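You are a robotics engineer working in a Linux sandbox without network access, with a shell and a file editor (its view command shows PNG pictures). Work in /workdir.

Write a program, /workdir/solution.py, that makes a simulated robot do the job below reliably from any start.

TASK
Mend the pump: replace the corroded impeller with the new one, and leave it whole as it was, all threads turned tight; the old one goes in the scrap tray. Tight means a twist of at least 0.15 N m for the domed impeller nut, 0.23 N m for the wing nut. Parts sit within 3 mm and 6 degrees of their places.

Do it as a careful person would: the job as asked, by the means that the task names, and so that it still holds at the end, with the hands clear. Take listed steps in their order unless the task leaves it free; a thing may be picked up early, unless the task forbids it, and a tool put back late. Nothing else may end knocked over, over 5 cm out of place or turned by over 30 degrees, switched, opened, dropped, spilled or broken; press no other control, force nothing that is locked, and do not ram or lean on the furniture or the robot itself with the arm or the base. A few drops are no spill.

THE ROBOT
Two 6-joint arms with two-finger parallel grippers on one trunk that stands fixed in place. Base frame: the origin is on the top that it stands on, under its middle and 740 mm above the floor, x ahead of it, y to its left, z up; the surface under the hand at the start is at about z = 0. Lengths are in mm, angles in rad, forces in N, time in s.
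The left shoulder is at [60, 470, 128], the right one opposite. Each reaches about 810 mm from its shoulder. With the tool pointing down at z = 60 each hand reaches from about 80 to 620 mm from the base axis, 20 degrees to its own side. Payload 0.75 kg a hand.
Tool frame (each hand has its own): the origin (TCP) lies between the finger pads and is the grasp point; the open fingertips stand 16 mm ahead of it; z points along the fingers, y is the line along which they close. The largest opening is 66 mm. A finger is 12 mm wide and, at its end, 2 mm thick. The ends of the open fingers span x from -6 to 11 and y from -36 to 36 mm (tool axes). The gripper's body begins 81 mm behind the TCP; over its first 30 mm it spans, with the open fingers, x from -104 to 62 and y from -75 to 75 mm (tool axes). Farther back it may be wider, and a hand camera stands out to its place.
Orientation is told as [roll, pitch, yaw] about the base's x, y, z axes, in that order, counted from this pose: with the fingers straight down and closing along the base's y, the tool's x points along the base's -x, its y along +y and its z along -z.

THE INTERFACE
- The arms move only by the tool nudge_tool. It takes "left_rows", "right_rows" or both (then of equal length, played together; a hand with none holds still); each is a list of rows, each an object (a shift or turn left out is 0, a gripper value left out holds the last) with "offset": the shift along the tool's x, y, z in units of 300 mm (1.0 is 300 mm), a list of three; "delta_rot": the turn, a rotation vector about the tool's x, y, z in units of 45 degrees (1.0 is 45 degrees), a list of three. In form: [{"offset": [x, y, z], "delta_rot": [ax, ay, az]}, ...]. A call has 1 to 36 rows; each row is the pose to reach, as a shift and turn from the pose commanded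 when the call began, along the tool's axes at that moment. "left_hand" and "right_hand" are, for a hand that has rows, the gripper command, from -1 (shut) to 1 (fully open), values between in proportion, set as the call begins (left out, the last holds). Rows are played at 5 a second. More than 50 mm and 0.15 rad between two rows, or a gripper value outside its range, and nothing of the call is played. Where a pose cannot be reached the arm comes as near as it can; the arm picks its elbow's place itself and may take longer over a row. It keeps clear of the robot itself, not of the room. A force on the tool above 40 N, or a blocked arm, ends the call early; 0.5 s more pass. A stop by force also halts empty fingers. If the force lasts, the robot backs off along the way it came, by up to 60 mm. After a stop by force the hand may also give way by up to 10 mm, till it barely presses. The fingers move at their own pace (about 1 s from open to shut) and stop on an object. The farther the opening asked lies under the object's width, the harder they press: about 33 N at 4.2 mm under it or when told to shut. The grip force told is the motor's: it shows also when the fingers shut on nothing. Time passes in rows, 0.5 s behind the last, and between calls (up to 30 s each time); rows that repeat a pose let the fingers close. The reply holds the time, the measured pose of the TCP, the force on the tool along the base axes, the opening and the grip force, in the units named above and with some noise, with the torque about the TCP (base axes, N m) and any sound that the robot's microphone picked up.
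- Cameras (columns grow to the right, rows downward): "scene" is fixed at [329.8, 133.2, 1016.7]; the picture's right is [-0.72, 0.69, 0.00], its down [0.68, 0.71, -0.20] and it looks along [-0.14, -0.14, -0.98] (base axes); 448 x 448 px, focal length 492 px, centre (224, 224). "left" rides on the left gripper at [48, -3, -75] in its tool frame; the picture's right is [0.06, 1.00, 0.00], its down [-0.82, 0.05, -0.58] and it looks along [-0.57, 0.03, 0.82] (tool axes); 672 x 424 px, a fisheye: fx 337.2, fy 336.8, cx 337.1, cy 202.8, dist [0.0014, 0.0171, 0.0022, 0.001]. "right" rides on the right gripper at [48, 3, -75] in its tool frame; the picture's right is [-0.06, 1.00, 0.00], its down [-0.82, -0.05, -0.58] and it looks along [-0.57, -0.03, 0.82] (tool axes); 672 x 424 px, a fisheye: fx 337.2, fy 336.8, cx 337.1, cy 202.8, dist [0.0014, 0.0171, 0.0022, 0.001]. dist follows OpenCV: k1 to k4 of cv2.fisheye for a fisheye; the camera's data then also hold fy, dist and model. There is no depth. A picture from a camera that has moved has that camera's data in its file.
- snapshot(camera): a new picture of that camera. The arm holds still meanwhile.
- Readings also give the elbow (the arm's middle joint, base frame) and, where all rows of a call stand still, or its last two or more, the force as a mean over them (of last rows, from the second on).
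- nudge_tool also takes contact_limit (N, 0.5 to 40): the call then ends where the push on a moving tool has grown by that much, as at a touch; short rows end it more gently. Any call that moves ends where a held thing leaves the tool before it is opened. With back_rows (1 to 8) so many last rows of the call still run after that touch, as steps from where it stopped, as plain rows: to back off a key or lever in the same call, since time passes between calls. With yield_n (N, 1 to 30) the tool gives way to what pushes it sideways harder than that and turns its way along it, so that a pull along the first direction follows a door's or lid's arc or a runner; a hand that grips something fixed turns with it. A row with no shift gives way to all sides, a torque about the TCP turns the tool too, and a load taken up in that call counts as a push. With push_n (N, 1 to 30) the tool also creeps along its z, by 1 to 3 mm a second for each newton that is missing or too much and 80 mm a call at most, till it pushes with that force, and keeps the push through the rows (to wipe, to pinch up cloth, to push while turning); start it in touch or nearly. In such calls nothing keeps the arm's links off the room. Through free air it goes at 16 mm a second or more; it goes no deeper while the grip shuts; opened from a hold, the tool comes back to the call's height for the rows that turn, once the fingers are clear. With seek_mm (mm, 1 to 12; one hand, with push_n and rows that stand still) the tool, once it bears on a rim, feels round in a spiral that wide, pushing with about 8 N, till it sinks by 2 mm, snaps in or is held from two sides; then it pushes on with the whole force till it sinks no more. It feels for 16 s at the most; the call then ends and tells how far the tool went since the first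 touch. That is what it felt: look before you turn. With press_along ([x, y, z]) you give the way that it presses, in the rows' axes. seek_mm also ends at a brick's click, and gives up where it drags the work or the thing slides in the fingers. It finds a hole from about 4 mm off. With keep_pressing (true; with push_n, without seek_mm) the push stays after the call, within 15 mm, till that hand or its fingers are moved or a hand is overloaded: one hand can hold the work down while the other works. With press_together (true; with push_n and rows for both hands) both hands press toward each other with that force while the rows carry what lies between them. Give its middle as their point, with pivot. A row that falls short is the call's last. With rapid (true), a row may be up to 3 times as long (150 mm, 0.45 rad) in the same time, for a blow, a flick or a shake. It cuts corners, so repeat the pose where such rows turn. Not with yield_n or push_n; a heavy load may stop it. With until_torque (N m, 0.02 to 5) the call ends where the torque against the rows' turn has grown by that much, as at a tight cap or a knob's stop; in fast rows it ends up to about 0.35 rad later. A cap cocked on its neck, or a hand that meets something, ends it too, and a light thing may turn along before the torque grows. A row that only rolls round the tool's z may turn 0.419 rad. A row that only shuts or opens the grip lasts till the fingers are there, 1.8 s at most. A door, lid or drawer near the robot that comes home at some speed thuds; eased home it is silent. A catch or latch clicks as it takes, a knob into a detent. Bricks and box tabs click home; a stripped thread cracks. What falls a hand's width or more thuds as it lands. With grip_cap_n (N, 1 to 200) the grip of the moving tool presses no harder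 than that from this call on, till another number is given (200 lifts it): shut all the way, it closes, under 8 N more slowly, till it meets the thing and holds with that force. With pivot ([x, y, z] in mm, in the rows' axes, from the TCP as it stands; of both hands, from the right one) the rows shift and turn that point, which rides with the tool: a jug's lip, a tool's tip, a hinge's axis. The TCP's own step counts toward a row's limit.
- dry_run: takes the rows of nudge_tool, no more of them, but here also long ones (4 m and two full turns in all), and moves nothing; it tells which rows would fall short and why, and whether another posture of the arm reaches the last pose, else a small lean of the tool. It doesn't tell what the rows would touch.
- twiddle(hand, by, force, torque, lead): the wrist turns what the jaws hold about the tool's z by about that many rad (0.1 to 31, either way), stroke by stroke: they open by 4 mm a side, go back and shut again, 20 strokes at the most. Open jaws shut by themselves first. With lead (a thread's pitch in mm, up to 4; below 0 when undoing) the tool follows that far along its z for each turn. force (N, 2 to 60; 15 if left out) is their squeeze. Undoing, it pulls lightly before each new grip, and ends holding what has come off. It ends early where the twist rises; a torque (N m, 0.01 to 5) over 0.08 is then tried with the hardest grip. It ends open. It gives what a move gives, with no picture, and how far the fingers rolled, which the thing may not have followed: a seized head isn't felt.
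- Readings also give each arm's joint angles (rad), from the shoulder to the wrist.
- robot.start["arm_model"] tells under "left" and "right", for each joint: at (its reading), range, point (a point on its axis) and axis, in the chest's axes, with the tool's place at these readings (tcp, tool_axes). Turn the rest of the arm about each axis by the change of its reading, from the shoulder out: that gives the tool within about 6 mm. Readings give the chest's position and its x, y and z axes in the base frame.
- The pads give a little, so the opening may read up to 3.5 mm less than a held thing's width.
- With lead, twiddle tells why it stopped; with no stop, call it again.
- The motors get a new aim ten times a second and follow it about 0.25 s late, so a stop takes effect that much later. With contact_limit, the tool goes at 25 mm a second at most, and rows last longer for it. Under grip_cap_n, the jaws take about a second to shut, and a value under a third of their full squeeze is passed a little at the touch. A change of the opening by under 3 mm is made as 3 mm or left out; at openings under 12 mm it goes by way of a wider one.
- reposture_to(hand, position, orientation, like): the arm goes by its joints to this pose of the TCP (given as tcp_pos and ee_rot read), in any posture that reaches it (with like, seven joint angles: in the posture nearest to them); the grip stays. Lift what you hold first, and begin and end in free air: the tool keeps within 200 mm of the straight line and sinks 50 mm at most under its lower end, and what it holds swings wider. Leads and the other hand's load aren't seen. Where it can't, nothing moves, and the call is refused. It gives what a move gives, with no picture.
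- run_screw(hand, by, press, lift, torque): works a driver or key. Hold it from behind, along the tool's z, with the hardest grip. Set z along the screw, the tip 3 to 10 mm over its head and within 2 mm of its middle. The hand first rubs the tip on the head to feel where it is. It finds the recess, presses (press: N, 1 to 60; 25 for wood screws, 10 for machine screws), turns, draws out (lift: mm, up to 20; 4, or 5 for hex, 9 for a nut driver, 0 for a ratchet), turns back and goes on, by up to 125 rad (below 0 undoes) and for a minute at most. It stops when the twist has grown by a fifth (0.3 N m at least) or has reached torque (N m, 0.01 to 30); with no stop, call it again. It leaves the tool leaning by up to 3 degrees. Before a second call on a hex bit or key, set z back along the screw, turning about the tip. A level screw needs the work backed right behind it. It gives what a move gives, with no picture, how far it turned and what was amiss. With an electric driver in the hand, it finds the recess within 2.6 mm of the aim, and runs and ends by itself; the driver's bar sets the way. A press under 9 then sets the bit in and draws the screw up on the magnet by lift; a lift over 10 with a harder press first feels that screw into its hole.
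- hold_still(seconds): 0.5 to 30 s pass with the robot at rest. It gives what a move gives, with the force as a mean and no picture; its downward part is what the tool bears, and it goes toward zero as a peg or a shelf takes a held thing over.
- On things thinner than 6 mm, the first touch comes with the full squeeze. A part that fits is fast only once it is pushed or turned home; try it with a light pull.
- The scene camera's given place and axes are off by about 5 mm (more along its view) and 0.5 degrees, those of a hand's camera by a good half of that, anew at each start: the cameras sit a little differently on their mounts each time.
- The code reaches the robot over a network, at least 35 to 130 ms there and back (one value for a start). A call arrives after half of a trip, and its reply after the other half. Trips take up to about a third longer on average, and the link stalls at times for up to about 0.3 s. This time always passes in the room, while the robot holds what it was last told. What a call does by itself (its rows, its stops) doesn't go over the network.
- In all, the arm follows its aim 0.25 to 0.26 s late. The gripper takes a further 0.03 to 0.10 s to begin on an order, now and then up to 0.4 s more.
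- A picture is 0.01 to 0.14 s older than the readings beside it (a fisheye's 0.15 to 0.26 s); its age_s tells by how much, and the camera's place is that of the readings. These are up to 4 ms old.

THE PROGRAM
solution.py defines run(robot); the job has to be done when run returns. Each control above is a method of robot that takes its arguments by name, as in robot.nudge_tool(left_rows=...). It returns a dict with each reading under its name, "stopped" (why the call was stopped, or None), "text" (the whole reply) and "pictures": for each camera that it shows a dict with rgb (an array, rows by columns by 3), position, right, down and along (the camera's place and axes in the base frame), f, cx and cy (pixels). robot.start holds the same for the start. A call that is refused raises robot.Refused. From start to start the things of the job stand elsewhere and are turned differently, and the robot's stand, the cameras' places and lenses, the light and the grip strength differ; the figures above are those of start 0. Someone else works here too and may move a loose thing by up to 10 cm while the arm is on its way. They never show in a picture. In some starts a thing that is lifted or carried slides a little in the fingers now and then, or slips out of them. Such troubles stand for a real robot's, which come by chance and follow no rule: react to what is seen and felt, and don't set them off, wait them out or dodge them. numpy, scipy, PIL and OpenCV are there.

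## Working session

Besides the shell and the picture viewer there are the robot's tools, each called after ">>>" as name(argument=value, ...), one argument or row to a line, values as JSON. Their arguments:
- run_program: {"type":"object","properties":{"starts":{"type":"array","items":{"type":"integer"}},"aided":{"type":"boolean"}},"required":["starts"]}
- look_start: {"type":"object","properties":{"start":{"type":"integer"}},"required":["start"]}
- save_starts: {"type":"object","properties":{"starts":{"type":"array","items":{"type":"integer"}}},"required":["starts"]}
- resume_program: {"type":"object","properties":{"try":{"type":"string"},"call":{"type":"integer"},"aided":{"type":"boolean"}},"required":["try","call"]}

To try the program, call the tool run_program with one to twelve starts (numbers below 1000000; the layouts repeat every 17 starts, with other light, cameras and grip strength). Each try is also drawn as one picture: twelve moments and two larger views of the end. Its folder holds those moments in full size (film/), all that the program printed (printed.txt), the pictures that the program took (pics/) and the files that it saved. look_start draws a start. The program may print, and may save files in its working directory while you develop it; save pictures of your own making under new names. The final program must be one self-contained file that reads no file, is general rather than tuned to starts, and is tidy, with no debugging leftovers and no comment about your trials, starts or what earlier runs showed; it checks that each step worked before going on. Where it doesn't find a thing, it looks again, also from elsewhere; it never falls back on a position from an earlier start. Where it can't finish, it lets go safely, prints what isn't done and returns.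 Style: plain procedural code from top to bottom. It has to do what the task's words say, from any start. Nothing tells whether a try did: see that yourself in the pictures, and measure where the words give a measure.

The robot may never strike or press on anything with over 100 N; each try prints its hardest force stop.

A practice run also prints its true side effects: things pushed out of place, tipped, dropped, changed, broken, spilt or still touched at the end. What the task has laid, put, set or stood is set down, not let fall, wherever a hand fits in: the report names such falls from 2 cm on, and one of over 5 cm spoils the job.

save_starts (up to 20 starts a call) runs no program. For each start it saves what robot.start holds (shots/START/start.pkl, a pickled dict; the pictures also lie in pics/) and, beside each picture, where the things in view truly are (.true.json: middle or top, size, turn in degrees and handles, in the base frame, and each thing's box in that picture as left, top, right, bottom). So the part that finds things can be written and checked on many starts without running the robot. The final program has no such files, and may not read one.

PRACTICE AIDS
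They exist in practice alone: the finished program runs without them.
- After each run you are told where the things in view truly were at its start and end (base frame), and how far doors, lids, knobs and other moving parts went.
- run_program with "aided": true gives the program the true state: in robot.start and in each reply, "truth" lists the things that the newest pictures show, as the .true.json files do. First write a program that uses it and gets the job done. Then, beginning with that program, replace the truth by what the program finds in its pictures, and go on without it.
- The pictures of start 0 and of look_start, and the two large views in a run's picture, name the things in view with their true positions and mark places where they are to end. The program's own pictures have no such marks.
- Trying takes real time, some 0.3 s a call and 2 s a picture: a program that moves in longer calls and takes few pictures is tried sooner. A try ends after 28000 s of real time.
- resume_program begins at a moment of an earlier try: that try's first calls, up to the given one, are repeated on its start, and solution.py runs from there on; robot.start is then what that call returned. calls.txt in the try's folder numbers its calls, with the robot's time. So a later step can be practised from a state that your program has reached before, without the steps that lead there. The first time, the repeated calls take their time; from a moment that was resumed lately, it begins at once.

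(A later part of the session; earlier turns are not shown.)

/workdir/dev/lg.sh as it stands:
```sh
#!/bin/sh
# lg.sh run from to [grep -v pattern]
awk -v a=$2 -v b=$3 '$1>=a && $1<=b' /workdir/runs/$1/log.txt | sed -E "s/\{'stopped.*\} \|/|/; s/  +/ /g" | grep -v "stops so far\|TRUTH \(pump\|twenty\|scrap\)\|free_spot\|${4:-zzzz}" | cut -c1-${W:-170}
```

```bash
cd /workdir/dev; W=200 ./lg.sh 054_start254 270 400 "fit \|TRUTH \(blue\|dom\|wing\|new\|shaft\)" | head -70
```

```text
 272 585.3 ======== step 5 scrap corroded impeller cpu 1
 272 585.3 - plan corroded impeller left [ 18. 266.9 4. ] => [None, inf] 
 272 585.3 - plan corroded impeller right [ 18. 266.9 4. ] => [None, inf] 
 272 585.3 - plan corroded impeller left [230. 0. 0.] False => [None, inf] 
 272 585.3 - plan corroded impeller right [ 230. -260. 0.] False => [None, inf] 
 272 585.3 > drag_out corroded impeller
 272 585.3 - plan_drag corroded impeller => [right, [ 59.6 -24.5 120.5] yaw -30.0 lean 11.5, [-42.6 -55.5 0. ]] 
 273 590.4 - travel right [ 64.7 -27.5 149.9] yaw -30.0 lean 11.5 0 => None | r [ 66.4 -27.8 150.5] yaw -29.9 lean 11.5 q6 2.00 F [-0.2, 0.9, 1.3] T [-0.01, -0.01, 0.0] w 0.0 g 17.8
 274 590.4 - see_loose pic274 corroded impeller => True 
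 276 592.6 TRUTH corroded impeller (52.0, -23.0, 92.0, 155.0, 161)
 277 594.6 TRUTH corroded impeller (45.0, -34.0, 92.0, 149.0, 161)
 278 601.4 > hunt corroded impeller
 279 603.4 - travel right [-10.8 -58.5 225. ] yaw -38.1 lean 0.0 66 => None | r [-12.3 -59.7 224.4] yaw -37.9 lean 0.5 q6 2.45 F [0.5, -2.0, -1.5] T [0.01, -0.01, 0.04] w 66.1 g 0.1
 280 603.4 - find corroded impeller [pic280] [] [ 12.8 -77. 93.6] 200 => True 
 280 603.4 > inspect corroded impeller
 281 607.3 - travel right [ 61.1 -48.2 158.8] yaw -30.0 lean 28.6 42 => None | r [ 63.5 -46.6 161.4] yaw -30.2 lean 28.5 q6 1.74 F [-0.6, -0.5, 1.7] T [0.0, -0.06, -0.04] w 41.9 g 0.0
 282 607.3 - see_loose pic282 corroded impeller => True 
 282 607.3 - plan corroded impeller left [ 18. 266.9 4. ] => [None, inf] 
 282 607.3 - plan corroded impeller right [ 18. 266.9 4. ] => [None, inf] 
 282 607.3 - plan corroded impeller left [230. 0. 0.] False => [None, inf] 
 282 607.3 - plan corroded impeller right [ 230. -260. 0.] False => [None, inf] 
 282 607.3 > drag_out corroded impeller
 282 607.3 - plan_drag corroded impeller => [right, [ 53.7 -37.3 122.1] yaw -30.0 lean 11.5, [-42.6 -55.5 0. ]] 
 283 616.1 - travel right [ 58.9 -40.3 151.5] yaw -30.0 lean 11.5 0 => None | r [ 57.4 -41.8 149.9] yaw -29.9 lean 11.3 q6 2.02 F [0.0, 0.8, 1.2] T [-0.02, -0.01, -0.02] w 0.0 g 25.8
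 284 616.1 - see_loose pic284 corroded impeller => True 
 287 620.3 TRUTH corroded impeller (40.0, -41.0, 92.0, 131.0, 146)
 288 626.9 > hunt corroded impeller
 289 628.9 - travel right [-19.2 -71.4 225. ] yaw -36.8 lean 0.0 66 => None | r [-20.8 -72.4 223.2] yaw -36.7 lean 0.4 q6 2.46 F [0.6, -2.1, -1.1] T [-0.01, 0.02, 0.05] w 66.1 g 0.1
 290 628.9 - find corroded impeller [pic290] [] [ 4.8 -89.3 93.9] 200 => True 
 290 628.9 > inspect corroded impeller
 291 633.4 - travel right [ 29.1 -38.5 169.3] yaw -60.0 lean 0.0 42 => None | r [ 29. -37.1 169.2] yaw -59.8 lean 0.2 q6 2.73 F [0.7, 0.8, 1.3] T [-0.03, 0.04, 0.0] w 41.9 g 0.1
 292 633.4 - see_loose pic292 corroded impeller => True 
 292 633.4 - plan corroded impeller left [ 18. 266.9 4. ] => [None, inf] 
 292 633.4 - plan corroded impeller right [ 18. 266.9 4. ] => [None, inf] 
 292 633.4 - plan corroded impeller left [230. 0. 0.] False => [None, inf] 
 292 633.4 - plan corroded impeller right [ 230. -260. 0.] False => [None, inf] 
 292 633.4 > drag_out corroded impeller
 292 633.4 - plan_drag corroded impeller => [right, [ 41.8 -37.2 130.8] yaw 120.0 lean 22.9, [-26.8 -64.7 0. ]] 
 293 633.4 TRUTH corroded impeller (40.0, -41.0, 92.0, 131.0, 145)
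 293 648.1 - travel right [ 47.7 -47.3 158.4] yaw 120.0 lean 22.9 0 => None | r [ 48.8 -47.7 160.4] yaw 119.9 lean 23.2 q6 -0.67 F [0.2, -0.4, 1.0] T [-0.03, 0.0, -0.04] w 0.0 g 26.0
 294 648.1 - see_loose pic294 corroded impeller => False 
 297 652.1 TRUTH corroded impeller (40.0, -43.0, 89.0, 129.0, 140)
 298 656.1 TRUTH corroded impeller (40.0, -43.0, 89.0, 129.0, 139)
 298 658.9 > hunt corroded impeller
 299 664.3 - travel right [ 31.9 -75.5 225. ] yaw -127.8 lean 0.0 66 => None | r [ 30. -75.7 223.6] yaw -127.7 lean 0.5 q6 -2.36 F [0.4, -1.6, 0.2] T [-0.06, 0.06, -0.02] w 66.1 g 0.2
 300 664.3 - find corroded impeller [pic300] [] [ 13.5 -99.2 102.7] 200 => True 
 300 664.3 > inspect corroded impeller
 302 676.8 - travel right [ 8.9 -101.6 106.3] yaw 60.0 lean 28.6 42 => None | r [ 10. -102.4 105.5] yaw 59.5 lean 28.5 q6 1.25 F [0.2, 0.0, 1.3] T [-0.02, 0.0, -0.02] w 41.9 g 0.0
 303 676.8 - see_loose pic303 corroded impeller => True 
 303 676.8 - plan corroded impeller left [ 18. 266.9 4. ] => [None, inf] 
 303 676.8 - plan corroded impeller right [ 18. 266.9 4. ] => [None, inf] 
 303 676.8 - plan corroded impeller left [230. 0. 0.] False => [None, inf] 
 303 676.8 - plan corroded impeller right [ 230. -260. 0.] False => [None, inf] 
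 303 676.8 > drag_out corroded impeller
 303 676.8 - plan_drag corroded impeller => [right, [ 34.9 -100.4 49.6] yaw -120.0 lean 34.4, [-55.5 -42.6 0. ]] 
 304 691.4 - travel right [ 26.4 -115.1 74.4] yaw -120.0 lean 34.4 0 => None | r [ 27.6 -114.5 75. ] yaw -120.3 lean 34.6 q6 -1.61 F [-0.5, 0.2, -0.5] T [-0.01, 0.01, 0.01] w 0.0 g 21.9
 305 691.4 - see_loose pic305 corroded impeller => False 
 308 695.6 TRUTH corroded impeller (39.0, -43.0, 89.0, 129.0, 139)
 309 702.5 > hunt corroded impeller
 310 705.7 - travel right [ 1.5 -107.3 225. ] yaw -122.5 lean 0.0 66 => None | r [ -1.9 -107.3 224.8] yaw -121.7 lean 0.3 q6 -2.37 F [0.0, -1.5, -1.1] T [0.0, 0.0, -0.03] w 66.1 g 0.2
 311 705.7 - find corroded impeller [pic311] [] [ -14.6 -132.5 8.9] 200 => False 
 312 710.4 - travel right [ 10.7 -148.7 225. ] yaw 147.5 lean 0.0 66 => None | r [ 10.3 -148.7 224.9] yaw 147.7 lean 0.5 q6 -0.81 F [-0.8, 1.4, 0.5] T [0.01, -0.02, 0.06] w 66.1 g 0.1
 313 710.4 - find corroded impeller [pic313] [] [ -14.6 -132.5 8.9] 200 => True 
 313 710.4 > inspect corroded impeller
 314 719.1 - travel right [ 34.5 -60.5 172.8] yaw -0.0 lean 0.0 42 => None | r [ 34.4 -60.4 172.6] yaw -0.3 lean 0.3 q6 1.68 F [1.2, -0.7, 1.2] T [-0.01, 0.04, 0.03] w 41.9 g 0.0
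 315 719.1 - see_loose pic315 corroded impeller => True 
 315 719.1 - plan corroded impeller left [ 18. 266.9 4. ] => [ns, 7.97] 
 315 719.1 - plan corroded impeller right [ 18. 266.9 4. ] => [ns, 13.01] 
 315 719.1 > take corroded impeller left ns
 316 719.1 TRUTH corroded impeller (39.0, -43.0, 89.0, 129.0, 138)
```

```bash
cd /workdir/runs; for r in 046_* 048_* 049_*; do echo "$r $(grep -m1 'take corroded' $r/log.txt | awk '{print $7}') $(grep -m1 'plan corroded impeller left' $r/log.txt | sed -E 's/.*left//; s/ +/ /g') $(grep -m1 'plan corroded impeller right' $r/log.txt | sed -E 's/.*=>//')"; done | awk '{print}' | cut -c5-100 | column -c 200
```

```text
bash: column: command not found
```

```bash
cd /workdir/runs; for r in 046_* 048_* 049_*; do echo "$(grep -m1 'take corroded' $r/log.txt | awk '{print $7}') $(grep -m1 'plan corroded impeller left' $r/log.txt | sed -E 's/.*left//; s/ +/ /g') $(grep -m1 'plan corroded impeller right' $r/log.txt | sed -E 's/.*=>//')"; done | sort | awk '{printf "%s; ", $0}'
```

```text
left  [ 16.4 268.9 4. ] => [ns, 1.98]   [ns, 9.12] ; left  [ 18. 266.9 4. ] => [ns, 2.06]   [ns, 9.87] ; left  [ 18.4 265.9 4. ] => [ns, 2.03]   [ns, 9.88] ; left  [ 19.1 268.1 4. ] => [ns, 2.08]   [ns, 9.96] ; left  [ 77. 226.3 4. ] => [ns, 1.42]   [ns, 5.67] ; left  [ 82.7 229.7 4. ] => [ns, 1.41]   [ns, 5.39] ; left  [113.4 180.2 4. ] => [ns, 1.35]   [ns, 3.83] ; left  [116.3 164.4 4. ] => [ns, 1.87]   [ns, 3.45] ; left  [117. 162.4 4. ] => [ns, 1.87]   [ns, 3.40] ; left  [129. 177.5 4. ] => [ns, 1.35]   [ns, 3.79] ; left  [167.5 188. 4. ] => [ns, 1.32]   [ns, 4.35] ; left  [173.1 196.8 4. ] => [ns, 1.31]   [ns, 4.65] ; left  [185.6 166.5 4. ] => [ns, 1.90]   [ns, 3.18] ; left  [189.6 160.4 4. ] => [ns, 1.90]   [ns, 3.03] ; left  [195.5 160.8 4.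 ] => [ns, 1.91]   [ns, 3.10] ; right  [ 110.2 -256. 4. ] => [ns, 7.47]   [ns, 1.89] ; right  [ 111.4 -198.7 4. ] => [ns, 4.69]   [ns, 1.98] ; right  [ 115.3 -261.7 4. ] => [ns, 9.04]   [ns, 1.92] ; right  [ 134.8 -309.6 4. ] => [None, inf]   [ns, 1.09] ; right  [ 136.7 -310.5 4. ] => [None, inf]   [ns, 1.10] ; right  [ 141.7 -302.7 4. ] => [None, inf]   [ns, 1.08] ; right  [ 178. -311.1 4. ] => [None, inf]   [ns, 2.03] ; right  [ 178.3 -311.3 4. ] => [None, inf]   [ns, 2.04] ; right  [ 180.9 -310. 4. ] => [None, inf]   [ns, 1.98] ; right  [ 213.8 -254. 4. ] => [ns, 9.24]   [ns, 2.04] ; right  [ 217.6 -209.9 4. ] => [ns, 5.82]   [ns, 1.94] ; right  [ 221.1 -223.3 4. ] => [ns, 6.36]   [ns, 1.93] ; right  [ 250.9 -241.4 4. ] => [ns, 9.40]   [ns, 1.98] ; right  [ 262.8 -268.3 4. ] => [None, inf]   [ns, 2.04] ; right  [ 264.6 -270.8 4. ] => [None, inf]   [ns, 2.04] ; right  [ 303.3 -259.3 4. ] => [None, inf]   [ns, 2.15] ; right  [ 45. -186.8 4. ] => [ns, 3.69]   [ns, 1.95] ; right  [ 50.7 -184.5 4. ] => [ns, 3.67]   [ns, 1.99] ; right  [ 54. -181.8 4. ] => [ns, 3.57]   [ns, 1.99] ; right  [ 80. -284.7 4. ] => [ns, 10.83]   [ns, 1.91] ; right  [195.7 151. 4. ] => [ns, 1.93]   [ns, 2.82] ; 
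```

```bash
cd /workdir; ls dev | head -100; wc -l dev/core.py dev/main.py; cat dev/build.sh
```

```text
ba.py
ba1.py
ba2.py
ba3.py
ba4.py
ba5.py
base.py
build.sh
core.py
core_025.py
core_026.py
core_029.py
core_032.py
core_034.py
core_036.py
core_039.py
core_048.py
core_ctx3.py
dbg.py
dbg_ctx3.py
e1.py
e2.py
e3.py
e4.py
fing.py
fing2.py
fit1.py
fit2.py
fit3.py
lg.sh
main.py
main_025.py
main_026.py
main_029.py
main_032.py
main_034.py
main_036.py
main_039.py
main_048.py
mont.py
o2.py
off.py
plain_040.py
prog.py
s1.py
s10.py
s11.py
s12.py
s13.py
s14.py
s15.py
s16.py
s17.py
s18.py
s19.py
s2.py
s20.py
s21.py
s22.py
s23.py
s24.py
s3.py
s4.py
s5.py
s6.py
s7.py
s8.py
s9.py
startpics.pkl
vf.py
vg.py
vis.py
x1.py
x10.py
x11.py
x12.py
x13.py
x14.py
x15.py
x2.py
x20.py
x21.py
x22.py
x23.py
x3.py
x30.py
x31.py
x32.py
x33.py
x4.py
x5.py
x6.py
x7.py
x8.py
x9.py
xd.py
xdrop.py
xe.py
xlib.py
  666 dev/core.py
 1195 dev/main.py
 1861 total
#!/bin/sh
# build.sh [dbg [experiment]]
cd /workdir
cat dev/core.py dev/main.py > dev/prog.py
if [ -n "$1" ]; then cat dev/prog.py dev/dbg.py $2 > solution.py; else cp dev/prog.py solution.py; fi
```

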